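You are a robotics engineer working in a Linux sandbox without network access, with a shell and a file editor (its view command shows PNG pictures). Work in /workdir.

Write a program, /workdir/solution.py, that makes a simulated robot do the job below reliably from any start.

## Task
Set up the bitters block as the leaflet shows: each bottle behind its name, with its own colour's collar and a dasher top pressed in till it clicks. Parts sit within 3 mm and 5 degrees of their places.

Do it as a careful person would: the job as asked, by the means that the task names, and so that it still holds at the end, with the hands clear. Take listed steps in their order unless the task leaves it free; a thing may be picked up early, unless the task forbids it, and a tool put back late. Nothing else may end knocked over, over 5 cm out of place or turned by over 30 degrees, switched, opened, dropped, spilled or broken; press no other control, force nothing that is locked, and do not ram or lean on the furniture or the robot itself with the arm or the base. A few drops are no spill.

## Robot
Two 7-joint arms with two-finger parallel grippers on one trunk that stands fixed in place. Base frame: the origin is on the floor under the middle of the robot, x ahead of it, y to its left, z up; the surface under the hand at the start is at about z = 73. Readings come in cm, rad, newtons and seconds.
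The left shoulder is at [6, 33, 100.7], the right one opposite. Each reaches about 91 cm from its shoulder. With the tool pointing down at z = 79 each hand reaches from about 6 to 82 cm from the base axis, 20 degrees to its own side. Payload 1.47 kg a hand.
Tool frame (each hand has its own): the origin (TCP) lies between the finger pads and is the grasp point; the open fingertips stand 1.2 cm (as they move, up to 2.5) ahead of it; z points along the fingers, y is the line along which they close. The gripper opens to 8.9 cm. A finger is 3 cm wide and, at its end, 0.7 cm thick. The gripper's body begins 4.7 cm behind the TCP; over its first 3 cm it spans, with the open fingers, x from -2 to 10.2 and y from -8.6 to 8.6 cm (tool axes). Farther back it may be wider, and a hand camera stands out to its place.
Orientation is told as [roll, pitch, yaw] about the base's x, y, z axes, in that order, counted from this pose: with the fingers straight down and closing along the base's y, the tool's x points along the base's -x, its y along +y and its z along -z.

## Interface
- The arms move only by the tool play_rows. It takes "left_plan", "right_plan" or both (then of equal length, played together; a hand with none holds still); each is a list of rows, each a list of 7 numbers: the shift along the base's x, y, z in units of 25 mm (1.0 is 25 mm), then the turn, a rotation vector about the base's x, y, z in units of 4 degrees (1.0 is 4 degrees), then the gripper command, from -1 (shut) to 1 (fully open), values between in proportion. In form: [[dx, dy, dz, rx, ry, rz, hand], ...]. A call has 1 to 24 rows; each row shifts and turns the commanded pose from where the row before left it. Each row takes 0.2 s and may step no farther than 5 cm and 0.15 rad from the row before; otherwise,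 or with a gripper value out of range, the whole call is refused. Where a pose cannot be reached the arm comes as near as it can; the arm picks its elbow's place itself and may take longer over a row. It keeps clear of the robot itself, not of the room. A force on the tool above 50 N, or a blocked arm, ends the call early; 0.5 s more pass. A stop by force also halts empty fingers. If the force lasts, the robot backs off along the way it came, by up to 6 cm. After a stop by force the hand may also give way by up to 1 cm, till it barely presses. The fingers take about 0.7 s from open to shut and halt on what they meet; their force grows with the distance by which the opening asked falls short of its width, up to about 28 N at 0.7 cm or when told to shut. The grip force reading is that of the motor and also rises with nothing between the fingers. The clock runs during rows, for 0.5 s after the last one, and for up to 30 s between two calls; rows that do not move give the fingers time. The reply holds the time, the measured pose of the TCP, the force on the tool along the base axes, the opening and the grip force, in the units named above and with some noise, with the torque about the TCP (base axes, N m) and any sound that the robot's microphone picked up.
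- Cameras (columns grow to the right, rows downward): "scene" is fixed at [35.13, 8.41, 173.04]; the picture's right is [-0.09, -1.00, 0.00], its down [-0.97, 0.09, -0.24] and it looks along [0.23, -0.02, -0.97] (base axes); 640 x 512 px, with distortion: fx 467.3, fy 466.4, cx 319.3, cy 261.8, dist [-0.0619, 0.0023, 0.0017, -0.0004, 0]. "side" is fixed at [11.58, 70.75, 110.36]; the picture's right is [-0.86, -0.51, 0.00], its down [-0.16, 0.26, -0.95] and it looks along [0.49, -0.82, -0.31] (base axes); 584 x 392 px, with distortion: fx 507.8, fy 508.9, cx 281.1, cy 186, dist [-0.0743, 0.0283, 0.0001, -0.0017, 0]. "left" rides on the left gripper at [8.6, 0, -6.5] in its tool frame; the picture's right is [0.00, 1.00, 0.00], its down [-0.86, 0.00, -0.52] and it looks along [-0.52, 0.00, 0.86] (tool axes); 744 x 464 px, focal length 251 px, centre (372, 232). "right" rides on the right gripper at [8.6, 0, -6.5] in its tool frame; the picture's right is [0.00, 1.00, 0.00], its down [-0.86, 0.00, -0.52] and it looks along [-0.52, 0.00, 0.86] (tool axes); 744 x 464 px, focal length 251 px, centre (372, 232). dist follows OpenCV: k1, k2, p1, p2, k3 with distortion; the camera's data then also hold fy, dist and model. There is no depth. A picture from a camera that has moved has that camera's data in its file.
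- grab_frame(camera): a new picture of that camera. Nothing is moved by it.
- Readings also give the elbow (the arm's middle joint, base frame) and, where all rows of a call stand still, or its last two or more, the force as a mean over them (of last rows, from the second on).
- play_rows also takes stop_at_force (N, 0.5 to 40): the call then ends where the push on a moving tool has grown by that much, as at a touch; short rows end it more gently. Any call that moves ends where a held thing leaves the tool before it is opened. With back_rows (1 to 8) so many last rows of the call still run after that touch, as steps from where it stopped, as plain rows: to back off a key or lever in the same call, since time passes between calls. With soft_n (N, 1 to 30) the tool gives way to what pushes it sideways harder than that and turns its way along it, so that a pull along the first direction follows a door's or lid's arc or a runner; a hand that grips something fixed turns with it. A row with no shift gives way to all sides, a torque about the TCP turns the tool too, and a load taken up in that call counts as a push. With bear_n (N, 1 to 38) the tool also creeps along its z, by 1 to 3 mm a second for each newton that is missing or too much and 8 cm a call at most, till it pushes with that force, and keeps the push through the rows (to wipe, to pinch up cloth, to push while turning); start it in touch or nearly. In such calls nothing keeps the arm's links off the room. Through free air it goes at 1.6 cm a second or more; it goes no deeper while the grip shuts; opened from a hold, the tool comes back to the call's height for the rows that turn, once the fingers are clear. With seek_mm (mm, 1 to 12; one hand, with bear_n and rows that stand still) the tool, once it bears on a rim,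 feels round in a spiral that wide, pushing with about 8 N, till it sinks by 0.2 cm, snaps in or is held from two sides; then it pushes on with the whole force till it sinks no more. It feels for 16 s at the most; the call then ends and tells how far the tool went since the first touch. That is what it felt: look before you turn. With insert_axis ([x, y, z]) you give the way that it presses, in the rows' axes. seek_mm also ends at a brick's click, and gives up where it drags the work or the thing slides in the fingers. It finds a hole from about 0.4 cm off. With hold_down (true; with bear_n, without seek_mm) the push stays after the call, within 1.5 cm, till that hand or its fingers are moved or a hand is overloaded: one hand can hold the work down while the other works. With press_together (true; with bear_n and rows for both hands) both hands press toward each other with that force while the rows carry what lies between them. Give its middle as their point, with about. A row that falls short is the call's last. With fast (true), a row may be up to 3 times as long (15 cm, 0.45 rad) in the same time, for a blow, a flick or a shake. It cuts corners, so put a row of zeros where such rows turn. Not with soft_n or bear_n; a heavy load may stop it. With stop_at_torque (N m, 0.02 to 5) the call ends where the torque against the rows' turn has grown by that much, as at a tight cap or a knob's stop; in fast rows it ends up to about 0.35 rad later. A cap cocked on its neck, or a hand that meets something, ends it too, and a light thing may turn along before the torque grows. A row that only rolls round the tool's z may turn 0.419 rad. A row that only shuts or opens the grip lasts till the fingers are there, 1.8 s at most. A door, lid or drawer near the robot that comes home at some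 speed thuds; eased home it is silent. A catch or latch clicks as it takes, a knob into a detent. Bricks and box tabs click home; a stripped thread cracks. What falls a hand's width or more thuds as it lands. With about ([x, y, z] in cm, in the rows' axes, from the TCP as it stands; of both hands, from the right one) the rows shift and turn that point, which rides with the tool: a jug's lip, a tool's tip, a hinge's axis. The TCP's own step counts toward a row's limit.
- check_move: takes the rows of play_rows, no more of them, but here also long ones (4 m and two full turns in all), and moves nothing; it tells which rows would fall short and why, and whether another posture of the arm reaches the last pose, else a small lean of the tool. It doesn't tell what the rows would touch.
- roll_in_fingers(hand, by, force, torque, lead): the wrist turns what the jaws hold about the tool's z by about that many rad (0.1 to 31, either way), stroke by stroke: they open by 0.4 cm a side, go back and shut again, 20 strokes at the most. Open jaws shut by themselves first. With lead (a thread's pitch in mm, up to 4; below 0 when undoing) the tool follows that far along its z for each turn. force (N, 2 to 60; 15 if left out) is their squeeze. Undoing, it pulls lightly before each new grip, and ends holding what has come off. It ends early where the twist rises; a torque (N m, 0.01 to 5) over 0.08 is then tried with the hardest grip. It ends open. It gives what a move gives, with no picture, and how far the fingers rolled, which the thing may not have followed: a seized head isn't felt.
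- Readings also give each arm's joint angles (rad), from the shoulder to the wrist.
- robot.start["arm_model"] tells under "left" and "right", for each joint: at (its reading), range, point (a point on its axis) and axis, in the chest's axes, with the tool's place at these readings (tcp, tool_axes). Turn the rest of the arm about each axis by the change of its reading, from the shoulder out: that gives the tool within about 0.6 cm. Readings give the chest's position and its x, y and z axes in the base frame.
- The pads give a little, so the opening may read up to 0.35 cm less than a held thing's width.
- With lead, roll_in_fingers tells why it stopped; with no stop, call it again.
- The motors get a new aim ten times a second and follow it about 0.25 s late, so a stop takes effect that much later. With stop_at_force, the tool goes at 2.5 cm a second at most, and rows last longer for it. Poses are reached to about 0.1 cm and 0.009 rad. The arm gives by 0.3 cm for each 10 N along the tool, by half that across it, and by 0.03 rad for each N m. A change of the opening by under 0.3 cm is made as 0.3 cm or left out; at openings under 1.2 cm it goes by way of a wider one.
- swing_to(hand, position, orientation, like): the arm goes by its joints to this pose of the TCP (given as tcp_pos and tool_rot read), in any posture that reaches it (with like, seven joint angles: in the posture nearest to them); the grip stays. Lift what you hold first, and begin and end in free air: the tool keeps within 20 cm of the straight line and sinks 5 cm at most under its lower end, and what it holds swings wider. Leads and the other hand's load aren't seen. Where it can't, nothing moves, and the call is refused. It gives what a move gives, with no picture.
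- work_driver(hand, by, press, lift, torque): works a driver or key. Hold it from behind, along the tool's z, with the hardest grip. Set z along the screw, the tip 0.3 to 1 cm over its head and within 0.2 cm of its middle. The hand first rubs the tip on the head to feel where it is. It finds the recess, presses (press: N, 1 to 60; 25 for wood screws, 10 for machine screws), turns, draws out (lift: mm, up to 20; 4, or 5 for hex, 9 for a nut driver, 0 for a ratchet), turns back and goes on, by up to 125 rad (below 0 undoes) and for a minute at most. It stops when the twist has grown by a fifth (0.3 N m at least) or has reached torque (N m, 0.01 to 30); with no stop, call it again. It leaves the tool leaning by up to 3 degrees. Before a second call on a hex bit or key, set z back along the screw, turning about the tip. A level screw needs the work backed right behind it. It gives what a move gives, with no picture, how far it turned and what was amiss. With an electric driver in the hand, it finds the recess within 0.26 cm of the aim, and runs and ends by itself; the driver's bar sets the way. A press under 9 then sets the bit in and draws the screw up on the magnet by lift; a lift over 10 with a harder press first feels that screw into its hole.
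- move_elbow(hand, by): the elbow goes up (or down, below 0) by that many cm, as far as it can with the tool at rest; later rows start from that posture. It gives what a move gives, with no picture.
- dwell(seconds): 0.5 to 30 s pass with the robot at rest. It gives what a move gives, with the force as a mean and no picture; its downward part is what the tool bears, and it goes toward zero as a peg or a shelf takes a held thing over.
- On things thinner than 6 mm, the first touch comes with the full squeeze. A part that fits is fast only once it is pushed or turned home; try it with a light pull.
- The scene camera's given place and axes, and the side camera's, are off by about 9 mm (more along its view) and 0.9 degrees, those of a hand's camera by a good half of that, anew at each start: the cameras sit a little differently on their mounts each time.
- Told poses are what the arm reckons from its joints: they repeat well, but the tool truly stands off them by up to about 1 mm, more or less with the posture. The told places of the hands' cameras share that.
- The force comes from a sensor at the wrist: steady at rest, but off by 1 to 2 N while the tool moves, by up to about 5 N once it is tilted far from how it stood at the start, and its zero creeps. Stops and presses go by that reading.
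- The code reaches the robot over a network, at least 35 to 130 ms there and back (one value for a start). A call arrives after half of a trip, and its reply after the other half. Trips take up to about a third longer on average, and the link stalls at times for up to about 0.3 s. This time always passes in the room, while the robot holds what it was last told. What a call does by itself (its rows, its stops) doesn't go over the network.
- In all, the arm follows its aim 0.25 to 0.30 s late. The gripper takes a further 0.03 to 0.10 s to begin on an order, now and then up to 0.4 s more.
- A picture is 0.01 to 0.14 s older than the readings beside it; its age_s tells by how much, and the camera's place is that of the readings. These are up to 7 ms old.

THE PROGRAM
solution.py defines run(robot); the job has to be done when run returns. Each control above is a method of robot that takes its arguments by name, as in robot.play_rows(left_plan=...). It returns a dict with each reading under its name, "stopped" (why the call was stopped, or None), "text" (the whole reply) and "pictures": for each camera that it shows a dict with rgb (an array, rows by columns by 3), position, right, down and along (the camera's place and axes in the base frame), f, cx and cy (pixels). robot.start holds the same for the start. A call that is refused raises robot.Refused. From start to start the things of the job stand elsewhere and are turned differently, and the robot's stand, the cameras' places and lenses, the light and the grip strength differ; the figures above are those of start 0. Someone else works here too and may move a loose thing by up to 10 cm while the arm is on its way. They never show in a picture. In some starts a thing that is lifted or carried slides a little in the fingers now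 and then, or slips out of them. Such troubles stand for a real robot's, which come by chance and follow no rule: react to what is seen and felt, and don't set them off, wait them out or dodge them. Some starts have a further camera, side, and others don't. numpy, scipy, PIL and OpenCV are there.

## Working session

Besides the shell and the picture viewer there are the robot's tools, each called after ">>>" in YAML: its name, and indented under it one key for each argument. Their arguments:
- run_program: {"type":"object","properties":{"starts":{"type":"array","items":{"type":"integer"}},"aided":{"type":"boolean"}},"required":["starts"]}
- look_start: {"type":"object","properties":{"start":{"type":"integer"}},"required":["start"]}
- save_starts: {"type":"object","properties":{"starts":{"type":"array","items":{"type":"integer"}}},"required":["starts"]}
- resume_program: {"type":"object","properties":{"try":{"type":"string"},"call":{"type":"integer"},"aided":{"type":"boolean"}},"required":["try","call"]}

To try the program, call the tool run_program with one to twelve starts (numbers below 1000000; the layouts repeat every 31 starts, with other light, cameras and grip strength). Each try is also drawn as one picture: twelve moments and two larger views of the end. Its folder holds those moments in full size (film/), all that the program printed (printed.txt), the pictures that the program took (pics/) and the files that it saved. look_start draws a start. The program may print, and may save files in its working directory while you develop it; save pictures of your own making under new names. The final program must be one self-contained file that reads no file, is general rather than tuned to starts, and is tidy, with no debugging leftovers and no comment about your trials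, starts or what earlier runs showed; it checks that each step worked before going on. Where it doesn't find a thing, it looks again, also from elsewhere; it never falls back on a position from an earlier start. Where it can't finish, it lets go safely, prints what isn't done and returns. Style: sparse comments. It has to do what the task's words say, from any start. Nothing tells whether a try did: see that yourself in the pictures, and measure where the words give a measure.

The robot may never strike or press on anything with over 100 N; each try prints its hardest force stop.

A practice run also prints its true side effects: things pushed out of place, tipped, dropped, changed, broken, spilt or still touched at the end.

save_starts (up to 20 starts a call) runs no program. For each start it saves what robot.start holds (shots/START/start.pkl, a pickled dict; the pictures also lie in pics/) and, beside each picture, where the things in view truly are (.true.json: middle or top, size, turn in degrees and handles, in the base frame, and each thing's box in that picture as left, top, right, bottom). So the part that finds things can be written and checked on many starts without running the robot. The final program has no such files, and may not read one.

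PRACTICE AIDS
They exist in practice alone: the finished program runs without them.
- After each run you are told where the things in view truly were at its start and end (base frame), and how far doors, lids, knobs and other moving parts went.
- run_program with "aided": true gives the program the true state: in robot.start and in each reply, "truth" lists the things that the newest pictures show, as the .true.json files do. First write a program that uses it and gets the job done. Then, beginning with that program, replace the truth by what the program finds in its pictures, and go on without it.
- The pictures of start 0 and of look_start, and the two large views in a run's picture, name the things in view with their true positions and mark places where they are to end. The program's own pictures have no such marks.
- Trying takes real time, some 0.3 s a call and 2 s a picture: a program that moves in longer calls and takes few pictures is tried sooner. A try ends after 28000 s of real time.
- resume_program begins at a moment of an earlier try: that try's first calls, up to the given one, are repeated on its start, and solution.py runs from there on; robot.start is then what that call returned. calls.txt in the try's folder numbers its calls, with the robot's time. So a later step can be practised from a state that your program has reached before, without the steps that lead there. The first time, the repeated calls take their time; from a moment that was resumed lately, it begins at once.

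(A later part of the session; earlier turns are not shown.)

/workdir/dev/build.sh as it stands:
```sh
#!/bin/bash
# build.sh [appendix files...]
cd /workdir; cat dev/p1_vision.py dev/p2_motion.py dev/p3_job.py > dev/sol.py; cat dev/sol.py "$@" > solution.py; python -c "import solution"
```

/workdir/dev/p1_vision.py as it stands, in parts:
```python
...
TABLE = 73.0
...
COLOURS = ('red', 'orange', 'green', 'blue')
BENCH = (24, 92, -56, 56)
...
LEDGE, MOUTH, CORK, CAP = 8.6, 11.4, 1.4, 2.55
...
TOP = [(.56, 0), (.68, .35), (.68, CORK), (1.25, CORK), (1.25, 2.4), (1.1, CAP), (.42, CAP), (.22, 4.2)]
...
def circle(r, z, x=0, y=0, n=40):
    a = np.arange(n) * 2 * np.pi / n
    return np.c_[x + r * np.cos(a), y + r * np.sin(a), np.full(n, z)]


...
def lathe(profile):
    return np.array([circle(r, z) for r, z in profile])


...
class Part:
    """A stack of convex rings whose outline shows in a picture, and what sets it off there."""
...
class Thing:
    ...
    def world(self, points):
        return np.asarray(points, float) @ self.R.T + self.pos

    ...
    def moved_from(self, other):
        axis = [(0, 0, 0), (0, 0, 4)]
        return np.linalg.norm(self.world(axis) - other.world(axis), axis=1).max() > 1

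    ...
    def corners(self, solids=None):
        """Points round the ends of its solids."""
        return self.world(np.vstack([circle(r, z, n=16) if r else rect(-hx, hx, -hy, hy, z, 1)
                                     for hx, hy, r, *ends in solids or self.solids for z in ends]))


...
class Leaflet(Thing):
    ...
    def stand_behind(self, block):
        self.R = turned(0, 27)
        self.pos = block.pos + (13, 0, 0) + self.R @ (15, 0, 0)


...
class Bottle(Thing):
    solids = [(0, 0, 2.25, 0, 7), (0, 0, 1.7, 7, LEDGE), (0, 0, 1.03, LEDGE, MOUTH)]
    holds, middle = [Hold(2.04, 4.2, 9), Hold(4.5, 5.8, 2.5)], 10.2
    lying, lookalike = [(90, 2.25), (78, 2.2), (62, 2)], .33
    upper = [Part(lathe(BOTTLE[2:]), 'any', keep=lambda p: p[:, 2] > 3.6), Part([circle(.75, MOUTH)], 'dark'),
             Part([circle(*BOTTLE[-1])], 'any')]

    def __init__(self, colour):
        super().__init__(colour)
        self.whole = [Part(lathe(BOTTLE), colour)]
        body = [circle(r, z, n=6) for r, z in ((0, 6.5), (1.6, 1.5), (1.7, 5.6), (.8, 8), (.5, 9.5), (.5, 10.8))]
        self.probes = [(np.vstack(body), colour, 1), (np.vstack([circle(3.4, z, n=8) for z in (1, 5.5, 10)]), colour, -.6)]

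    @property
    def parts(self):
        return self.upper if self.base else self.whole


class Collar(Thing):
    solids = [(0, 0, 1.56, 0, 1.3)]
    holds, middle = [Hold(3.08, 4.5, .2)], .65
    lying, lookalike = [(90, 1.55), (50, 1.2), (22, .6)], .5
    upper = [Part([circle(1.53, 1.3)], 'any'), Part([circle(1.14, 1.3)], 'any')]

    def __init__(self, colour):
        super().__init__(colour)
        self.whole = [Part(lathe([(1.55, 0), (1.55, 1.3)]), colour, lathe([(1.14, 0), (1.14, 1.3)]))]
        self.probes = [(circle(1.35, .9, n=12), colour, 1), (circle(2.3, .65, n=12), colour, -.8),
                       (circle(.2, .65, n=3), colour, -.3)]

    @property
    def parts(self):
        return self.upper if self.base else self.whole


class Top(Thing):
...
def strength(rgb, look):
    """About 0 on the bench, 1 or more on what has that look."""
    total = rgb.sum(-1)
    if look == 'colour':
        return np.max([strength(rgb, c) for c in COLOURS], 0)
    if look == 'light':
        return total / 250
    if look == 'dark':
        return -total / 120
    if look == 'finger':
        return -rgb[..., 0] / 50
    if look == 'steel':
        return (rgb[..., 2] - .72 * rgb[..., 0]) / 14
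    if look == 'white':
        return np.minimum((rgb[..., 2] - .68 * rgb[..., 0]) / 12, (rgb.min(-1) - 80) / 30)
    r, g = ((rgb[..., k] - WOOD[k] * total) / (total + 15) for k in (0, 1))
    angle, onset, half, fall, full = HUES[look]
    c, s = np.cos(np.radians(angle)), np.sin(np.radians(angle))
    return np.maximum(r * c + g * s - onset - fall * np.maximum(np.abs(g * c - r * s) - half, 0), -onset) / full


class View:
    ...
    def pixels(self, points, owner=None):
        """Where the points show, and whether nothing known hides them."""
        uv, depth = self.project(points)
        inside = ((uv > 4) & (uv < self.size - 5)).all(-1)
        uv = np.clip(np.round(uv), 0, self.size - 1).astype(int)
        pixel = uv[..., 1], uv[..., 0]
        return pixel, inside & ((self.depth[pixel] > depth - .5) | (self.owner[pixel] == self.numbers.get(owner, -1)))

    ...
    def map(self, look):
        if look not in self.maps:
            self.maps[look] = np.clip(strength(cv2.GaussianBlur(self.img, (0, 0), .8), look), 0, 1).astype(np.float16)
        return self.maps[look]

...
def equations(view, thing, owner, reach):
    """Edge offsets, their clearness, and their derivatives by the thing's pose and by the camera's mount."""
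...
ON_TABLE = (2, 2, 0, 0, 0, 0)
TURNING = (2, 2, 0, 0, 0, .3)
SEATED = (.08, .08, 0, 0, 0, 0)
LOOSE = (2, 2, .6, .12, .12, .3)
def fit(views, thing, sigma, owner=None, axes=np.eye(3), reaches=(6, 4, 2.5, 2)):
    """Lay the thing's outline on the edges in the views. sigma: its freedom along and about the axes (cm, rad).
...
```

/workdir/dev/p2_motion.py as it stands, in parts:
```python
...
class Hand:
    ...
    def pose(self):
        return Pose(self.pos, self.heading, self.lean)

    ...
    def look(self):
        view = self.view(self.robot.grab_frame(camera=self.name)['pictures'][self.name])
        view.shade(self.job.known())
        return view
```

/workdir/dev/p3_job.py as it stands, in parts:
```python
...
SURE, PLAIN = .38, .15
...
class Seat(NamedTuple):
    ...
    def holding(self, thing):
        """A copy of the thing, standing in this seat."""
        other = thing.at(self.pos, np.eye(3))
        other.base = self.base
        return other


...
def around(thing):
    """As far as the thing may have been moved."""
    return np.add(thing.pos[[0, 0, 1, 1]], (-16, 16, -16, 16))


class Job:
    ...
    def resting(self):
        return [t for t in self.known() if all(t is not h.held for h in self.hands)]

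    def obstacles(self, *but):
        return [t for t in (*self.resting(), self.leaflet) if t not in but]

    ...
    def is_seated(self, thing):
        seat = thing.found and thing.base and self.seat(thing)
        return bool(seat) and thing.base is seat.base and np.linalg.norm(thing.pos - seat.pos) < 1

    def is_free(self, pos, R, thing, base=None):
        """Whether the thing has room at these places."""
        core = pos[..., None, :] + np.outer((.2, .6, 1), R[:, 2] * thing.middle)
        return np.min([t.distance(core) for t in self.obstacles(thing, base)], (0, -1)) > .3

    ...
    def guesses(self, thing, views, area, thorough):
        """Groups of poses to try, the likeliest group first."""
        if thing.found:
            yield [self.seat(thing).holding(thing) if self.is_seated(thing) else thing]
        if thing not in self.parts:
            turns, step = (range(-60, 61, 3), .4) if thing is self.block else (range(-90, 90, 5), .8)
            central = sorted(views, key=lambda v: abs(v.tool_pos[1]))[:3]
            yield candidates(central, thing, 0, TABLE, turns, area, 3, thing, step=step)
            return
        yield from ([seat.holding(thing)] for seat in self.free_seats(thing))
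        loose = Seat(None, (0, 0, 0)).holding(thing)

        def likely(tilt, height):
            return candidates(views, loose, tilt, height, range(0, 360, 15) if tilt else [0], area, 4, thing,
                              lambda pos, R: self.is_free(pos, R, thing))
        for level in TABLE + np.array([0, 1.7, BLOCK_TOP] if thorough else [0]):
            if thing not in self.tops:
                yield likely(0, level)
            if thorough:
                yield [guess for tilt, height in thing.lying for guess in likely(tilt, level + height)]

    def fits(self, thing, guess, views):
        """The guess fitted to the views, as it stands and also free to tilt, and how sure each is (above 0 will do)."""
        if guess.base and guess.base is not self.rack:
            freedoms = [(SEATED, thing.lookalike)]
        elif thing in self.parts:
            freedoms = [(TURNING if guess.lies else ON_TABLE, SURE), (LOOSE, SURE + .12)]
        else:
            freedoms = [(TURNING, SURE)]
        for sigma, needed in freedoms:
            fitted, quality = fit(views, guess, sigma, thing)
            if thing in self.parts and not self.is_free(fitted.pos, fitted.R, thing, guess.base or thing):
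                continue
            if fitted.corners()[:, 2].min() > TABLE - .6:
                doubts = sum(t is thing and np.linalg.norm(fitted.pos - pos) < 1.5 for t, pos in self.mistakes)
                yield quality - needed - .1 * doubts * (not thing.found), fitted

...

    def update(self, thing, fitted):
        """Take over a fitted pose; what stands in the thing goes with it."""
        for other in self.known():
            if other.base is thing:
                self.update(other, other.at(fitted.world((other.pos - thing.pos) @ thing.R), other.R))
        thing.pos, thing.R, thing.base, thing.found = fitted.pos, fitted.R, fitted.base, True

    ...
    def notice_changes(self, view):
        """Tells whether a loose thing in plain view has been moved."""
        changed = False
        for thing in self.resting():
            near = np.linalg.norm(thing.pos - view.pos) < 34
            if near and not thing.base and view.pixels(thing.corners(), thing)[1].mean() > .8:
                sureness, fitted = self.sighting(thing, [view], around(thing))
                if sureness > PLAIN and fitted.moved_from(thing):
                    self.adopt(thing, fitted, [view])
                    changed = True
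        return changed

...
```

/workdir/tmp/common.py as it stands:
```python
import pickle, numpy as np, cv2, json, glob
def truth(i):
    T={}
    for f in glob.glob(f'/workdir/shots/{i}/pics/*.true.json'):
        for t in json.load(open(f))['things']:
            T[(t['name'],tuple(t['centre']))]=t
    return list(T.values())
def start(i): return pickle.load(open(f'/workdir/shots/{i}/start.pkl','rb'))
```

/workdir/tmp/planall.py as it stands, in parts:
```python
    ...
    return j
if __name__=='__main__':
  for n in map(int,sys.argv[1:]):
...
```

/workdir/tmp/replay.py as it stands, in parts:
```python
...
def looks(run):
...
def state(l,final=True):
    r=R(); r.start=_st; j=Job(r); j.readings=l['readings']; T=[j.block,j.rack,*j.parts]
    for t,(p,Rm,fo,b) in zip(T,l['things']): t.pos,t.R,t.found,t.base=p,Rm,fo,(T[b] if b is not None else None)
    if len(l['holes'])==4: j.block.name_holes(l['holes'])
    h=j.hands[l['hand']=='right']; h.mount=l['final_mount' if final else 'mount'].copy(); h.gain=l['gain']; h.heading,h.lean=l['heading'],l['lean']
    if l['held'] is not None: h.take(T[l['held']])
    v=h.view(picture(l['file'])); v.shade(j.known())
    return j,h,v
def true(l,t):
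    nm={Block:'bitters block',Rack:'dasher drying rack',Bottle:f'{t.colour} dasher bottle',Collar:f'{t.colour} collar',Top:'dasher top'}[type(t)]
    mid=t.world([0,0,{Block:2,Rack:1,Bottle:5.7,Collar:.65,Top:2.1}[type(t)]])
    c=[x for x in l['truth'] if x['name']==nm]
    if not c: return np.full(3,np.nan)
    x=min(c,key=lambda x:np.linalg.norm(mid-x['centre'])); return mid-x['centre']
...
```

View /workdir/tmp/m0.png

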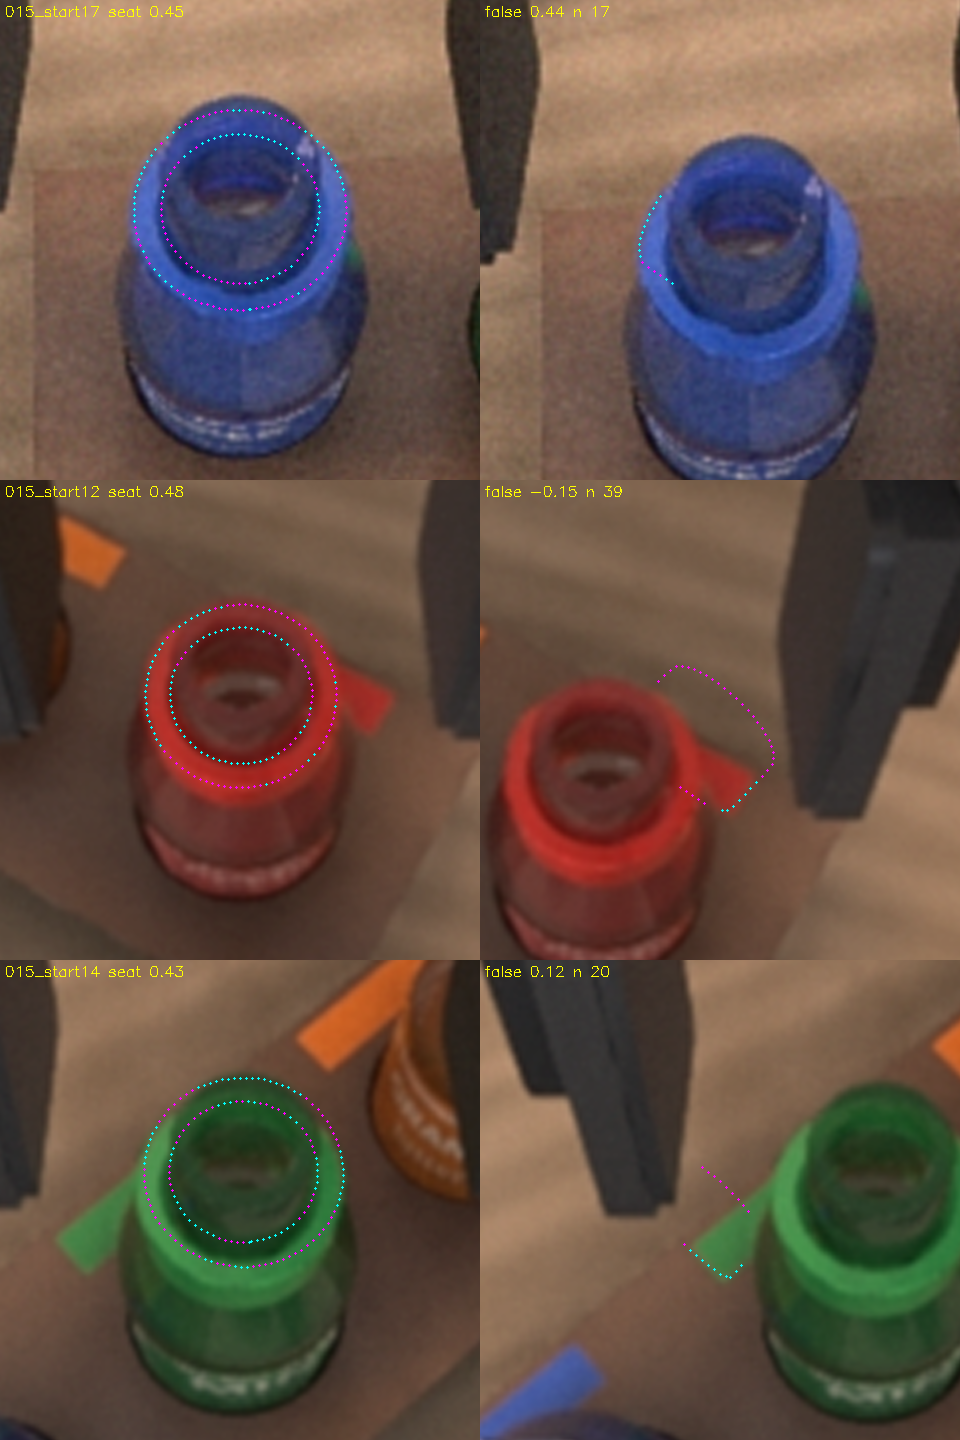

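```bash
cd /workdir/tmp; cat > seatq.py <<'E'
from replay import *
import os, sys
from multiprocessing import Pool
def variants(j):
    return {}
def one(run):
    res=[]
    L=looks(run)
    for l in L[10:75]:
        if len(l['holes'])<4: continue
        j,h,v=state(l)
        for t in j.parts:
            b=j.bottles[COLOURS.index(t.colour)]
            if t is not b and not j.is_seated(b): continue
            if t is not b and not np.linalg.norm(true(l,b))<.6: continue
            seat=j.seat(t); s=seat.holding(t)
            if np.linalg.norm((s.pos-v.tool_pos)[:2])>6.5: continue
            e=true(l,s)
            there=np.linalg.norm(e)<.6
            if there!=(j.is_seated(t) and t is not h.held): continue
            if t is h.held: continue
            f,q=fit([v],s,SEATED,t)
            res.append((type(t).__name__,there,q,run,l['k'],t.colour,len(equations(v,f,t,2)[0]), h.held is not None))
    return res
if __name__=='__main__':
    runs=[f'015_start{s}' for s in (5,7,9,12,13,14,15,16,17,18,19,0)]
    R=sum(Pool(2).map(one,runs),[])
    for kind in ('Bottle','Collar','Top'):
        for there in (True,False):
            r=sorted([x for x in R if x[0]==kind and x[1]==there],key=lambda x:x[2]*(1 if there else -1))
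            q=[x[2] for x in r]
            if q: print(kind,there,len(q),np.percentile(q,[0,2,10,50,90,98,100]),[(round(x[2],2),x[3][9:],x[4],x[5][0],x[6]) for x in r[:5]])
E
time python seatq.py
```

```text
Bottle True 322 [0.   0.33 0.49 0.64 0.78 0.86 0.93] [(0.0, '7', 65, 'g', 0), (0.0, '19', 62, 'g', 0), (0.25, '12', 59, 'b', 201), (0.26, '12', 28, 'r', 208), (0.31, '12', 60, 'b', 201)]
Bottle False 2 [0.32 0.33 0.36 0.5  0.64 0.67 0.67] [(0.67, '16', 30, 'r', 174), (0.32, '16', 29, 'r', 171)]
Collar True 204 [0.   0.01 0.38 0.68 0.87 1.   1.  ] [(0.0, '7', 59, 'o', 0), (0.0, '7', 65, 'g', 0), (0.0, '9', 40, 'o', 0), (0.0, '16', 46, 'g', 0), (0.0, '19', 62, 'g', 0)]
Collar False 64 [0.   0.06 0.28 0.4  0.48 0.51 0.55] [(0.55, '17', 32, 'g', 92), (0.52, '7', 13, 'r', 154), (0.5, '9', 25, 'g', 160), (0.5, '5', 25, 'b', 164), (0.49, '7', 25, 'b', 154)]
Top True 87 [0.   0.   0.51 0.62 0.74 0.79 0.79] [(0.0, '7', 59, 'o', 0), (0.0, '7', 65, 'g', 0), (0.0, '19', 62, 'g', 11), (0.48, '13', 54, 'o', 151), (0.48, '7', 50, 'r', 168)]
Top False 199 [0.   0.   0.16 0.26 0.41 0.46 0.49] [(0.49, '13', 48, 'o', 126), (0.48, '9', 36, 'g', 148), (0.48, '15', 32, 'o', 180), (0.46, '15', 28, 'o', 42), (0.46, '5', 47, 'o', 143)]
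real	0m17.986s
user	0m29.598s
sys	0m0.983s
```

```bash
cd /workdir/tmp; cat > seatq2.py <<'E'
from replay import *
import os, sys
from multiprocessing import Pool
sol.Bottle.solids=[(0, 0, 2.25, 0, 7), (0, 0, 1.7, 7, LEDGE), (0, 0, 1.03, LEDGE, 10.3), (0, 0, 1.03, 10.3, MOUTH)]
_s=sol.strength
def strength(rgb,look):
    if look.startswith('solid '): return np.maximum(_s(rgb,look[6:]),0)*rgb.sum(-1)/250
    return _s(rgb,look)
sol.strength=strength
ring=lathe([(1.55, 0), (1.55, 1.3)])
def V(c): return {
 'A':[Part([circle(1.53, 1.3)], 'any'), Part([circle(1.14, 1.3)], 'any')],
 'B':[Part(ring,'any')],
 'C':[Part(ring,'solid '+c)],
 'D':[Part(ring,'light')],
 }
def one(run):
    res=[]
    L=looks(run)
    for l in L[10:75]:
        if len(l['holes'])<4: continue
        j,h,v=state(l)
        for t in j.collars:
            b=j.bottles[COLOURS.index(t.colour)]
            if not j.is_seated(b) or not np.linalg.norm(true(l,b))<.6: continue
            seat=j.seat(t); s=seat.holding(t)
            if np.linalg.norm((s.pos-v.tool_pos)[:2])>9: continue
            e=true(l,s)
            there=np.linalg.norm(e)<.6
            if there!=(j.is_seated(t) and t is not h.held) or h.held: continue
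            if any(x.base is b for x in j.tops): continue
            o={}
            for k,parts in V(t.colour).items():
                sol.Collar.upper=parts
                f,o[k]=fit([v],s,SEATED,t)
            def m(points,owner):
                px,seen=v.pixels(points,owner); 
                return np.median(strength(v.img[px][seen],'solid '+t.colour)) if seen.sum()>3 else np.nan
            o['P']=m(s.world(circle(1.36,1.3)),t)
            sh=b.world(circle(1.8,7.3)); sh=sh[np.argsort(np.linalg.norm(sh-v.pos,axis=1))[:14]]
            o['R']=o['P']/m(sh,b)
            res.append((there,o,run,l['k'],t.colour))
    return res
if __name__=='__main__':
    runs=[f'015_start{s}' for s in (5,7,9,12,13,14,15,16,17,18,19,0)]
    R=sum(Pool(2).map(one,runs),[])
    for k in R[0][1]:
        for there in (True,False):
            q=[x[1][k] for x in R if x[0]==there]
            print(k,there,len(q),np.nanpercentile(q,[0,2,10,50,90,98,100]))
    for c in COLOURS:
        for there in (True,False):
            q=[x[1]['P'] for x in R if x[0]==there and x[4]==c]
            print(c,there,len(q),np.nanpercentile(q,[0,2,10,50,90,98,100]))
E
time python seatq2.py
```

```text
A True 173 [0.   0.   0.   0.83 0.97 1.   1.  ]
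A False 124 [0.   0.   0.   0.34 0.48 0.52 0.58]
B True 173 [0.   0.   0.   0.89 1.   1.   1.  ]
B False 124 [0.   0.   0.   0.37 0.51 0.65 0.77]
C True 173 [0.   0.   0.   0.82 0.99 1.   1.  ]
C False 124 [0.   0.   0.   0.06 0.23 0.31 0.36]
D True 173 [0.   0.   0.   0.45 0.84 0.96 1.  ]
D False 124 [0.   0.   0.   0.01 0.22 0.32 0.39]
P True 173 [0.52 0.64 1.02 1.29 1.62 1.75 1.84]
P False 124 [0.   0.   0.   0.25 0.44 0.49 0.6 ]
R True 173 [ 0.9   1.57  2.16  3.35  7.08 70.24   nan]
R False 124 [0.   0.   0.   0.58 1.15 1.72  nan]
red True 27 [0.93 0.97 1.07 1.34 1.53 1.63 1.72]
red False 23 [0.   0.   0.02 0.37 0.47 0.49 0.5 ]
orange True 61 [0.86 0.99 1.1  1.31 1.62 1.68 1.7 ]
orange False 37 [0.   0.   0.03 0.34 0.44 0.47 0.48]
green True 47 [0.94 0.95 1.07 1.42 1.65 1.8  1.84]
green False 37 [0.   0.   0.01 0.24 0.45 0.53 0.6 ]
blue True 38 [0.52 0.55 0.77 1.2  1.45 1.7  1.76]
blue False 27 [0.   0.   0.   0.   0.16 0.32 0.41]/workdir/tmp/seatq2.py:41: RuntimeWarning: divide by zero encountered in scalar divide
  o['R']=o['P']/m(sh,b)
numpy/lib/_function_base_impl.py:4671: RuntimeWarning: invalid value encountered in subtract
  diff_b_a = subtract(b, a)

real	0m12.649s
user	0m23.402s
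sys	0m0.300s
```

```bash
cd /workdir/tmp; cat > seatq3.py <<'E'
from replay import *
import os, sys
from multiprocessing import Pool
sol.Bottle.solids=[(0, 0, 2.25, 0, 7), (0, 0, 1.7, 7, LEDGE), (0, 0, 1.03, LEDGE, 10.3), (0, 0, 1.03, 10.3, MOUTH)]
_s=sol.strength
def strength(rgb,look):
    if look.startswith('solid '): return np.maximum(_s(rgb,look[6:]),0)*rgb.sum(-1)/250
    if look.startswith('not '): return -_s(rgb,look[4:])
    if look=='grey': return 1-np.ptp(rgb,axis=-1)/(rgb.sum(-1)+15)/.15
    return _s(rgb,look)
sol.strength=strength
crown=list(Top.crown)
def V(c): return {
 'A':crown,
 'B':[Part(lathe(TOP[3:6]), 'not '+c)],
 'C':[Part(lathe(TOP[3:6]), 'grey')],
 'D':[Part(lathe(TOP[3:6]), 'grey'),*crown[1:]],
 }
def one(run):
    res=[]
    L=looks(run)
    for l in L[10:85]:
        if len(l['holes'])<4: continue
        j,h,v=state(l)
        for t in j.tops:
            b=j.bottles[COLOURS.index(t.colour)]
            if not j.is_seated(b) or not np.linalg.norm(true(l,b))<.6: continue
            seat=j.seat(t); s=seat.holding(t)
            if np.linalg.norm((s.pos-v.tool_pos)[:2])>9 or v.pixels(s.corners(),t)[1].mean()<.6: continue
            e=true(l,s)
            there=np.linalg.norm(e)<.6
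            if there!=(j.is_seated(t) and t is not h.held) or h.held: continue
            o={}
            for k,parts in V(t.colour).items():
                sol.Top.crown=parts
                f,o[k]=fit([v],s,SEATED,t)
            res.append((there,o,run,l['k'],t.colour,v.pixels(s.corners(),t)[1].mean()))
    return res
if __name__=='__main__':
    runs=[f'015_start{s}' for s in (5,7,9,12,13,14,15,16,17,18,19,0)]
    R=sum(Pool(2).map(one,runs),[])
    for k in R[0][1]:
        for there in (True,False):
            q=[x[1][k] for x in R if x[0]==there]
            print(k,there,len(q),np.nanpercentile(q,[0,2,10,50,90,98,100]))
E
time python seatq3.py
```

```text
A True 118 [0.48 0.49 0.55 0.65 0.77 0.81 0.84]
A False 221 [0.06 0.11 0.15 0.22 0.36 0.41 0.46]
B True 118 [0.21 0.21 0.27 0.4  0.64 0.73 0.75]
B False 221 [0.   0.01 0.04 0.14 0.24 0.26 0.33]
C True 118 [0.31 0.44 0.5  0.65 0.75 0.84 0.86]
C False 221 [0.   0.04 0.09 0.17 0.26 0.31 0.39]
D True 118 [0.47 0.52 0.57 0.68 0.76 0.8  0.85]
D False 221 [0.05 0.07 0.12 0.18 0.28 0.35 0.46]
real	0m17.875s
user	0m31.783s
sys	0m0.268s
```

```bash
cd /workdir; for s in 9 13 0; do echo == $s; grep -n -E "TROUBLE|SEARCH|PLAN|lowered|pressed|picked" runs/015_start$s/log.txt | cut -c1-200 | awk 'NR<=200' | grep -A5 -B3 -m3 TROUBLE; done
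```

```text
== 9
104: 101.6  lowered True [ 0.05 -0.03 -0.11] heading 45 lean 26 (6.6s)
110: 103.9 PLAN orange bottle to block tilt 0: 0.6 left w 2.04 heading -0 slant 20 (0.6s)
124: 117.3  picked True [-4.08 -0.   11.17] (12.6s)
127: 119.7 TROUBLE attempt the orange bottle is not in the fingers
130: 122.1 SEARCH orange bottle
140: 131.8 PLAN orange bottle to block tilt 0: 0.1 left w 2.04 heading 0 slant 20 (0.7s)
154: 140.9  picked True [-4.08  0.   11.1 ] (10.6s)
163: 152.8  lowered True [ 0.07 -0.03  0.04] heading -30 lean 20 (5.2s)
169: 155.1 PLAN green bottle to block tilt 0: 0.2 left w 2.04 heading -45 slant 20 (1.0s)
--
552: 504.6 PLAN blue top to blue bottle tilt 0: inf None w None heading 0 slant 0 (0.1s)
553: 504.6 PLAN blue top to rack tilt 0: inf None w None heading 0 slant 0 (0.1s)
554: 504.6 PLAN blue top to None tilt 67: inf None w None heading 0 slant 0 (0.1s)
555: 504.6 TROUBLE pick the blue top is out of reach
556: 504.6 TROUBLE attempt the blue top is out of reach
557: 504.6 PLAN blue top to blue bottle tilt 0: inf None w None heading 0 slant 0 (0.1s)
558: 504.6 PLAN blue top to rack tilt 0: inf None w None heading 0 slant 0 (0.0s)
559: 504.6 PLAN blue top to None tilt 67: inf None w None heading 0 slant 0 (0.1s)
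560: 504.6 TROUBLE pick the blue top is out of reach
561: 504.6 TROUBLE attempt the blue top is out of reach
== 13
172: 156.8  lowered True [ 0.06 -0.04  0.06] heading -30 lean 26 (5.7s)
178: 159.4 PLAN blue bottle to block tilt 0: 0.7 right w 2.04 heading 15 slant 20 (0.7s)
191: 174.8  picked True [-4.06  0.02 11.19] (14.6s)
194: 177.2 TROUBLE attempt the blue bottle is not in the fingers
197: 179.5 SEARCH blue bottle
203: 186.4 PLAN blue bottle to block tilt 0: 0.2 right w 2.04 heading 15 slant 20 (0.6s)
214: 194.1  picked True [-4.12 -0.   11.15] (7.8s)
222: 203.0  lowered True [ 0.09 -0.04 -0.01] heading 45 lean 20 (6.1s)
228: 205.3 PLAN red collar to red bottle tilt 0: 0.3 right w 3.08 heading 90 slant 20 (1.0s)
--
391: 350.1 PLAN red top to red bottle tilt 0: inf None w None heading 0 slant 0 (0.1s)
392: 350.1 PLAN red top to rack tilt 0: inf None w None heading 0 slant 0 (0.1s)
393: 350.1 PLAN red top to None tilt 67: inf None w None heading 0 slant 0 (0.2s)
394: 350.1 TROUBLE pick the red top is out of reach
395: 350.1 TROUBLE attempt the red top is out of reach
396: 350.1 PLAN orange top to orange bottle tilt 0: 0.6 right w 2.48 heading 90 slant 20 (1.9s)
414: 366.3  picked True [-1.49  0.01  4.04] (15.2s)
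426: 379.2  lowered True [-0.   -0.01  0.12] heading 30 lean 20 (5.8s)
438: 384.5  pressed False (3.9s)
445: 387.4  pressed False (3.3s)
== 0
274: 233.8  lowered True [0.05 0.03 0.11] heading 30 lean 20 (5.6s)
281: 236.1 PLAN green collar to green bottle tilt 0: 0.4 right w 3.08 heading -15 slant 20 (1.1s)
299: 247.9  picked True [-1.06 -0.    2.77] (10.3s)
302: 251.4 TROUBLE attempt the green collar is not in the fingers
305: 254.3 SEARCH green collar
315: 259.6 PLAN green collar to green bottle tilt 0: 0.3 right w 3.08 heading -15 slant 20 (1.8s)
332: 272.1  picked True [-1.02  0.    2.77] (10.8s)
341: 282.7  lowered True [ 0.03 -0.01  0.12] heading 15 lean 20 (5.3s)
348: 285.0 PLAN blue collar to blue bottle tilt 0: 0.2 right w 3.08 heading -0 slant 26 (1.0s)
--
471: 388.1 PLAN orange top to orange bottle tilt 0: inf None w None heading 0 slant 0 (0.1s)
472: 388.1 PLAN orange top to rack tilt 0: inf None w None heading 0 slant 0 (0.1s)
473: 388.1 PLAN orange top to None tilt 67: inf None w None heading 0 slant 0 (0.3s)
474: 388.1 TROUBLE pick the orange top is out of reach
475: 388.1 TROUBLE attempt the orange top is out of reach
476: 388.1 PLAN green top to green bottle tilt 0: 0.6 left w 2.48 heading -75 slant 20 (1.0s)
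489: 407.4  picked True [-1.52 -0.    4.02] (17.1s)
498: 418.4  lowered True [ 0.05 -0.08  0.17] heading -30 lean 20 (5.9s)
511: 423.6  pressed False (5.7s)
512: 423.6 PLAN green top to green bottle tilt 0: inf None w None heading 0 slant 0 (0.1s)
```

```bash
cd /workdir; python - <<'E'
import re
def sub(f,a,b):
    s=open(f).read(); assert s.count(a)==1,(f,a,s.count(a)); open(f,'w').write(s.replace(a,b))
p1,p2,p3='dev/p1_vision.py','dev/p2_motion.py','dev/p3_job.py'
sub(p1,"(0, 0, 1.03, LEDGE, MOUTH)]","(0, 0, 1.03, LEDGE, 10.3), (0, 0, 1.03, 10.3, MOUTH)]")
sub(p1,"""    lying, lookalike = [(90, 1.55), (50, 1.2), (22, .6)], .5
    upper = [Part([circle(1.53, 1.3)], 'any'), Part([circle(1.14, 1.3)], 'any')]
""","""    lying, lookalike = [(90, 1.55), (50, 1.2), (22, .6)], .42
""")
sub(p1,"""        self.whole = [Part(lathe([(1.55, 0), (1.55, 1.3)]), colour, lathe([(1.14, 0), (1.14, 1.3)]))]
""","""        wall, bore = (lathe([(r, 0), (r, 1.3)]) for r in (1.55, 1.14))
        self.whole, self.upper = [Part(wall, colour, bore)], [Part(wall, f'bright {colour}')]
""")
sub(p1,"""    if look == 'light':
""","""    if look.startswith('bright '):
        return np.maximum(strength(rgb, look.split()[1]), 0) * total / 250
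    if look == 'light':
""")
sub(p3,"""            yield [self.seat(thing).holding(thing) if self.is_seated(thing) else thing]
""","""            yield [self.seat(thing).holding(thing) if self.is_seated(thing) else thing]
            if thing.base:
                return
""")
s=open(p3).read()
a=s.index("    def fits(self"); b=s.index("    def update(self")
s=s[:a]+'''    def fits(self, thing, guess, views, expected):
        """The guess fitted to the views, as it stands and also free to tilt, and how sure each is (above 0 will do)."""
        if guess.base and guess.base is not self.rack:
            freedoms = [(SEATED, thing.lookalike)]
        elif thing in self.parts:
            freedoms = [(TURNING if guess.lies else ON_TABLE, SURE), (LOOSE, SURE + .12)]
        else:
            freedoms = [(TURNING, SURE)]
        for sigma, needed in freedoms:
            fitted, quality = fit(views, guess, sigma, thing)
            if thing in self.parts and not expected:
                quality *= min(max(v.pixels(fitted.corners(), thing)[1].mean() for v in views) / .7, 1)
                quality *= bool(guess.base or self.is_free(fitted.pos, fitted.R, thing))
                quality -= .1 * sum(t is thing and np.linalg.norm(fitted.pos - pos) < 1.5 for t, pos in self.mistakes)
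            if fitted.corners()[:, 2].min() > TABLE - .6:
                yield quality - needed + (.08 if expected else -PLAIN * thing.found), fitted

    def sighting(self, thing, views, area=BENCH, thorough=True):
        """How sure the views make of the thing's likeliest pose, and a copy of it at that pose."""
        best = (-1, None)
        for k, guesses in enumerate(self.guesses(thing, views, area, thorough)):
            fits = [f for guess in guesses for f in self.fits(thing, guess, views, thing.found and k == 0)]
            best = max([best, *fits], key=lambda f: f[0])
            if best[0] > (.08 if thing.found else PLAIN):
                break
        return best

'''+s[b:]
open(p3,'w').write(s)
sub(p3,"""    def is_free(self, pos, R, thing, base=None):""","""    def is_free(self, pos, R, thing):""")
sub(p3,"for t in self.obstacles(thing, base)], (0, -1))","for t in self.obstacles(thing)], (0, -1))")
sub(p3,"if sureness > PLAIN and fitted.moved_from(thing):","if sureness > 0 and fitted.moved_from(thing):")
sub(p3,"""    def obstacles(self, *but):
        return [t for t in (*self.resting(), self.leaflet) if t not in but]""","""    def obstacles(self, but=None):
        return [t for t in (*self.resting(), self.leaflet) if t is not but]""")
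E
dev/build.sh dev/log.py; rm -f log.txt looks.pkl
cat > tmp/track.py <<'E'
"""Replay the tracking on recorded looks: false alarms."""
from replay import *
from multiprocessing import Pool
def one(run):
    out=[]; n=0
    for l in looks(run)[10:]:
        if len(l['holes'])<4: continue
        j,h,v=state(l); j.leaflet.stand_behind(j.block)
        if any(np.linalg.norm(true(l,t))>1 for t in j.resting()) or not all(t.found for t in j.parts): continue
        for t in j.resting():
            near=np.linalg.norm(t.pos-v.pos)<34 and v.pixels(t.corners(),t)[1].mean()>.8 and not t.base
            target=np.linalg.norm((t.pos-v.tool_pos)[:2])<5 and t in j.parts
            if near or target:
                su,f=j.sighting(t,[v],around(t)); n+=1
                if (target and su<.05) or (su>0 and f.moved_from(t)): out.append(f'{run} k{l["k"]} {t} base {t.base} su {su:.2f} moved {f and f.moved_from(t)} held {h.held} vis {v.pixels(t.corners(),t)[1].mean():.2f} d {np.linalg.norm((t.pos-v.tool_pos)[:2]):.1f}')
    return n,out
if __name__=='__main__':
    R=Pool(2).map(one,sys.argv[1:])
    print(sum(r[0] for r in R)); print('\n'.join(sum((r[1] for r in R),[])))
E
cd tmp; time python track.py $(for s in 5 7 9 12 13 14 15 16 17 18 19 0; do echo 015_start$s; done)
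```

```text
1177
015_start5 k102 blue top base blue bottle su 0.04 moved False held None vis 1.00 d 0.0
015_start7 k59 orange collar base orange bottle su -0.34 moved False held green top vis 0.00 d 3.8
015_start7 k59 orange top base orange bottle su -0.40 moved False held green top vis 0.00 d 3.7
015_start7 k65 green bottle base block su -0.25 moved False held blue top vis 0.02 d 3.5
015_start7 k65 green collar base green bottle su -0.34 moved False held blue top vis 0.00 d 3.4
015_start7 k65 green top base green bottle su -0.40 moved False held blue top vis 0.00 d 3.5
015_start9 k40 orange collar base orange bottle su -0.34 moved False held green collar vis 0.00 d 4.7
015_start12 k28 red bottle base block su 0.01 moved False held red collar vis 1.00 d 3.8
015_start16 k30 red collar base red bottle su -0.18 moved False held None vis 0.69 d 0.1
015_start16 k31 red bottle base None su 0.24 moved True held None vis 1.00 d 8.7
015_start16 k46 green collar base green bottle su -0.34 moved False held blue collar vis 0.00 d 4.6
015_start18 k18 blue top base None su 0.21 moved True held orange bottle vis 0.81 d 14.8
015_start18 k34 blue top base None su 0.35 moved True held orange collar vis 1.00 d 13.3
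015_start18 k45 blue top base None su 0.06 moved True held None vis 1.00 d 7.5
015_start18 k110 blue top base None su 0.36 moved True held red top vis 1.00 d 19.7
015_start18 k114 blue top base None su -0.02 moved False held None vis 1.00 d 4.2
015_start19 k62 green bottle base block su -0.25 moved False held blue top vis 0.04 d 3.6
015_start19 k62 green collar base green bottle su -0.34 moved False held blue top vis 0.00 d 3.6
015_start19 k62 green top base green bottle su -0.40 moved False held blue top vis 0.02 d 3.5
real	0m28.156s
user	0m51.836s
sys	0m0.641s
```

```bash
cd /workdir; grep -n -B12 -A22 "look k=30" runs/015_start16/log.txt | cut -c1-230; grep -n "blue top" runs/015_start18/log.txt | cut -c1-200 | head -40
```

```text
233- 224.3   look k=29
234- 224.3  in hand [-1.03 -0.01  2.76] axis [ 0.35 -0.   -0.94] q ([0.97, 0.96, 0.96, 0.95], 12) err [0.1  0.05 0.12] tilt 1/0 (0.2s)
235- 224.3  sight red bottle 0.38 [61.28  4.4  75.9 ] None q ([0.76, 0.74], 2) err [0.16 0.05 0.5 ] tilt 1/7 (0.0s)
236- 224.3   #107 play r 4  [61.31  4.31 91.21] F [ 0.   0.  -0.2] w 3.12 j [ 0.3  0.5  0.4  1.7 -0.4  0.7  0.3] 
237- 226.0   #108 play r 1  [61.42  4.29 91.2 ] F [ 0.1  0.  -0.1] w 3.12 j [ 0.3  0.5  0.4  1.7 -0.4  0.7  0.3] 
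238- 226.9   #109 play r 15 {'stop_at_force': 6} [61.46  4.28 88.86] F [-0.1  0.2  0.5] w 3.12 j [ 0.3  0.6  0.4  1.7 -0.4  0.6  0.3] {'stopped': 'row 11 (right hand): touch'}
239- 229.8  lowered False [ 0.07 -0.03  1.41] heading 30 lean 21 (4.3s)
240- 229.8   #110 play r 8 {'bear_n': 8, 'insert_axis': [-0.0, -0.0, -1.0]} [61.54  4.34 88.88] F [-1.1 -0.5  8. ] w 3.12 j [ 0.3  0.6  0.4  1.7 -0.4  0.6  0.3] 
241- 232.1   #111 play r 8 {'stop_at_force': 6} [61.49  4.33 88.  ] F [0.2 0.  0.7] w 3.04 j [ 0.3  0.6  0.4  1.7 -0.4  0.6  0.3] {'stopped': 'row 5 (right hand): touch'}
242- 233.6  lowered True [0.11 0.03 0.55] heading 30 lean 21 (3.2s)
243- 233.6   #112 play r 1  [61.4   4.29 88.01] F [ 0.   0.  -0.1] w 4.51 j [ 0.3  0.6  0.4  1.7 -0.4  0.6  0.3] 
244- 234.7   #113 play r 3  [61.42  4.25 91.8 ] F [ 0.1  0.  -0.3] w 4.51 j [ 0.3  0.5  0.4  1.7 -0.3  0.7  0.3] 
245: 236.0   look k=30
246- 236.0  sight red bottle -0.01 [61.18  4.03 76.59] None q ([0.77, 0.67, 0.49, 0.45], 97)  (1.6s)
247- 236.0  sight red collar 0.62 [69.82  2.82 73.  ] None q ([1.0, 1.0, 0.48, 0.11], 5)  (0.1s)
248- 236.0 PLAN red collar to red bottle tilt 0: 5.4 left w 3.08 heading -15 slant 14 (1.9s)
249- 236.0   #115 play r 17  [ 47.99 -42.   101.96] F [0.2 0.3 0. ] w 4.51 j [-0.3 -0.3  0.   2.3  0.1  1.  -0.3] 
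250- 242.6   #116 play l 16  [69.84  2.76 92.29] F [-0.1 -0.6 -0.1] w 4.51 j [ 0.3  0.7  0.3  1.3 -0.3  1.   0.3] 
251- 246.6   look k=31
252- 246.6  sight red collar 0.62 [69.64  2.74 73.  ] None q ([1.0, 0.99], 2)  (0.0s)
253- 246.6  sight red bottle 0.39 [60.94  3.81 74.4 ] block q ([0.72, 0.39, 0.25], 3)  (0.0s)
254- 246.6  sight red collar 0.62 [69.64  2.74 73.  ] None q ([1.0, 0.99], 2)  (0.0s)
255- 246.6  picked False  (8.6s)
256- 246.6 PLAN red collar to red bottle tilt 0: 2.0 left w 3.08 heading -0 slant 14 (1.0s)
257- 246.6   #118 play l 4  [69.66  2.73 90.79] F [ 0.  -0.4  0. ] w 4.51 j [ 0.4  0.7  0.2  1.3 -0.3  1.   0.6] 
258- 249.0   look k=32
259- 249.0  sight red collar 0.62 [69.61  2.72 73.  ] None q ([1.0, 0.99], 2)  (0.0s)
260- 249.0  sight red collar 0.62 [69.61  2.72 73.  ] None q ([1.0, 1.0], 2)  (0.0s)
261- 249.0   #120 play l 5  [69.63  2.84 79.43] F [-0.1 -0.3  0. ] w 4.51 j [ 0.4  0.9  0.1  1.3 -0.3  0.7  0.7] 
262- 250.9   look k=33
263- 250.9  sight red collar 0.48 [69.6   2.75 73.  ] None q ([0.88, 0.86], 2)  (0.0s)
264- 250.9  sight red collar 0.48 [69.6   2.75 73.  ] None q ([0.88, 0.86], 2)  (0.0s)
265- 250.9   #122 play l 1  [69.63  2.7  79.49] F [-0.3 -0.2 -0.1] w 4.51 j [ 0.4  0.9  0.1  1.3 -0.3  0.7  0.7] 
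266- 252.0   #123 play l 8 {'stop_at_force': 4} [69.67  2.67 75.93] F [ 0.  -0.3  0.1] w 4.51 j [ 0.4  0.9  0.1  1.3 -0.3  0.7  0.7] 
267- 254.3   #124 play l 1  [69.6   2.7  75.95] F [ 0.1 -0.4  0.3] w 3.12 j [ 0.4  0.9  0.1  1.3 -0.3  0.7  0.7] 
37:  28.5  sight blue top -0.21 [54.8  -5.47 73.6 ] rack q ([0.19, 0.17], 2) err [ 2.8   3.43 -0.  ] tilt 0/0 (0.3s)
74:  67.1  sight blue top -0.22 [54.97 -4.52 73.6 ] rack q ([0.18, 0.16], 2) err [-1.43 -3.02  1.3 ] tilt 0/69 (0.3s)
76:  67.1 SEARCH blue top
88:  77.8  sight blue top 0.26 [57.13 -3.27 75.41] None q ([0.64, 0.63, 0.59, 0.57], 20) err [ 0.02 -0.14 -0.1 ] tilt 122/69 (0.8s)
219: 193.1  sight blue top 0.05 [56.87 -2.98 75.41] None q ([0.43, 0.43], 2) err [-0.04  0.23 -0.1 ] tilt 122/69 (0.0s)
225: 194.9  sight blue top -0.07 [57.22 -3.04 75.41] None q ([0.4, 0.31, 0.31, 0.26], 10) err [-0.08  0.   -0.1 ] tilt 122/69 (0.2s)
290: 253.7  sight blue top 0.07 [57.37 -3.41 73.51] None q ([0.48, 0.45, 0.45, 0.43], 42) err [ 0.13 -0.17 -0.07] tilt 67/69 (0.7s)
322: 286.9  sight blue top 0.10 [64.78 -5.89 78.25] None q ([0.5, 0.49, 0.48, 0.48], 38) err [ 8.53 -6.48  3.85] tilt 90/69 (0.6s)
355: 322.0  sight blue top 0.13 [57.27 -3.35 75.41] None q ([0.55, 0.51], 2) err [ 0.23 -0.19 -0.1 ] tilt 122/69 (0.0s)
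360: 323.6  sight blue top 0.21 [57.38 -3.2  73.51] None q ([0.66, 0.59, 0.52, 0.46], 14) err [ 0.08  0.01 -0.07] tilt 67/69 (0.2s)
368: 327.2  sight blue top 0.22 [57.37 -3.21 73.51] None q ([0.66, 0.6], 2) err [ 0.08  0.01 -0.07] tilt 67/69 (0.1s)
373: 328.8  sight blue top 0.26 [57.39 -3.2  73.51] None q ([0.64, 0.64], 2) err [ 0.08  0.01 -0.07] tilt 67/69 (0.1s)
400: 365.9  sight blue top 0.32 [57.25 -3.39 73.51] None q ([0.7, 0.66], 2) err [-0.06 -0.18 -0.07] tilt 67/68 (0.0s)
406: 374.6  sight blue top 0.21 [57.22 -3.34 73.51] None q ([0.61, 0.59], 2) err [-0.05 -0.12 -0.07] tilt 67/68 (0.1s)
410: 379.7  sight blue top 0.16 [57.42 -3.22 73.51] None q ([0.56, 0.54], 2) err [ 0.05 -0.05 -0.07] tilt 67/68 (0.0s)
418: 394.2  sight blue top 0.13 [57.36 -3.26 73.51] None q ([0.53, 0.51], 2) err [-0.03 -0.09 -0.07] tilt 67/68 (0.2s)
481: 468.3  sight blue top 0.15 [57.35 -3.47 73.51] None q ([0.53, 0.52], 2) err [-0.12 -0.2  -0.07] tilt 67/65 (0.0s)
486: 474.2  sight blue top 0.24 [57.33 -3.43 73.51] None q ([0.62, 0.62], 2) err [-0.14 -0.16 -0.07] tilt 67/65 (0.0s)
491: 482.3  sight blue top 0.24 [57.42 -3.45 73.51] None q ([0.63, 0.62], 2) err [-0.08 -0.19 -0.07] tilt 67/65 (0.0s)
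497: 491.6  sight blue top 0.20 [57.27 -3.44 73.51] None q ([0.61, 0.58], 2) err [-0.11 -0.12 -0.07] tilt 67/65 (0.0s)
505: 510.7  sight blue top 0.13 [57.38 -3.3  73.51] None q ([0.56, 0.51], 2) err [-0.04 -0.01 -0.07] tilt 67/65 (0.0s)
511: 522.5  sight blue top 0.07 [57.3  -3.4  73.51] None q ([0.55, 0.45], 2) err [-0.09 -0.09 -0.07] tilt 67/65 (0.1s)
590: 618.9  sight blue top 0.17 [58.31 -3.37 75.95] None q ([0.55, 0.55, 0.53, 0.52], 24) err [ 0.56 -0.09  1.55] tilt 90/65 (0.3s)
595: 624.8  sight blue top 0.20 [58.3  -3.32 75.95] None q ([0.6, 0.58], 2) err [ 0.53 -0.05  1.55] tilt 90/65 (0.0s)
600: 632.2  sight blue top 0.17 [58.5  -3.23 75.95] None q ([0.55, 0.47], 2) err [ 0.66 -0.02  1.55] tilt 90/65 (0.0s)
605: 640.4  sight blue top 0.23 [57.15 -3.28 75.41] None q ([0.63, 0.61, 0.54, 0.49], 14) err [-0.11 -0.07 -0.1 ] tilt 122/65 (0.3s)
612: 654.1  sight blue top 0.02 [57.02 -3.38 75.41] None q ([0.41, 0.4], 2) err [ 0.04 -0.06 -0.1 ] tilt 122/65 (0.0s)
617: 660.5  sight blue top -0.07 [56.83 -3.11 75.41] None q ([0.38, 0.34, 0.31, 0.3], 10) err [-0.38  0.12 -0.1 ] tilt 122/65 (0.2s)
673: 720.5 PLAN blue top to blue bottle tilt 0: inf None w None heading 0 slant 0 (0.2s)
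674: 720.5 PLAN blue top to rack tilt 0: inf None w None heading 0 slant 0 (0.2s)
675: 720.5 PLAN blue top to None tilt 67: 12.5 right w 0.7 heading 115 slant 97 (0.8s)
679: 730.9  sight blue top 0.01 [ 66.42 -12.84  75.41] None q ([0.41, 0.4, 0.4, 0.39], 50) err [13.46 -8.72 -1.4 ] tilt 122/0 (1.0s)
681: 730.9  sight blue top 0.02 [ 66.44 -12.84  75.41] None q ([0.43, 0.4], 2) err [13.47 -8.74 -1.4 ] tilt 122/0 (0.0s)
683: 730.9 PLAN blue top to blue bottle tilt 0: inf None w None heading 0 slant 0 (0.1s)
684: 730.9 PLAN blue top to rack tilt 0: inf None w None heading 0 slant 0 (0.1s)
685: 730.9 PLAN blue top to None tilt 67: inf None w None heading 0 slant 0 (0.2s)
686: 730.9 TROUBLE pick the blue top is out of reach
687: 730.9 TROUBLE attempt the blue top is out of reach
708: 772.8  sight blue top 0.27 [57.43 -3.23 75.41] None q ([0.67, 0.65, 0.56, 0.55], 14) err [ 0.09 -0.06 -0.1 ] tilt 122/65 (0.2s)
727: 807.5  sight blue top 0.04 [56.97 -3.09 75.41] None q ([0.51, 0.42], 2) err [ 0.05  0.24 -0.1 ] tilt 122/65 (0.0s)
```

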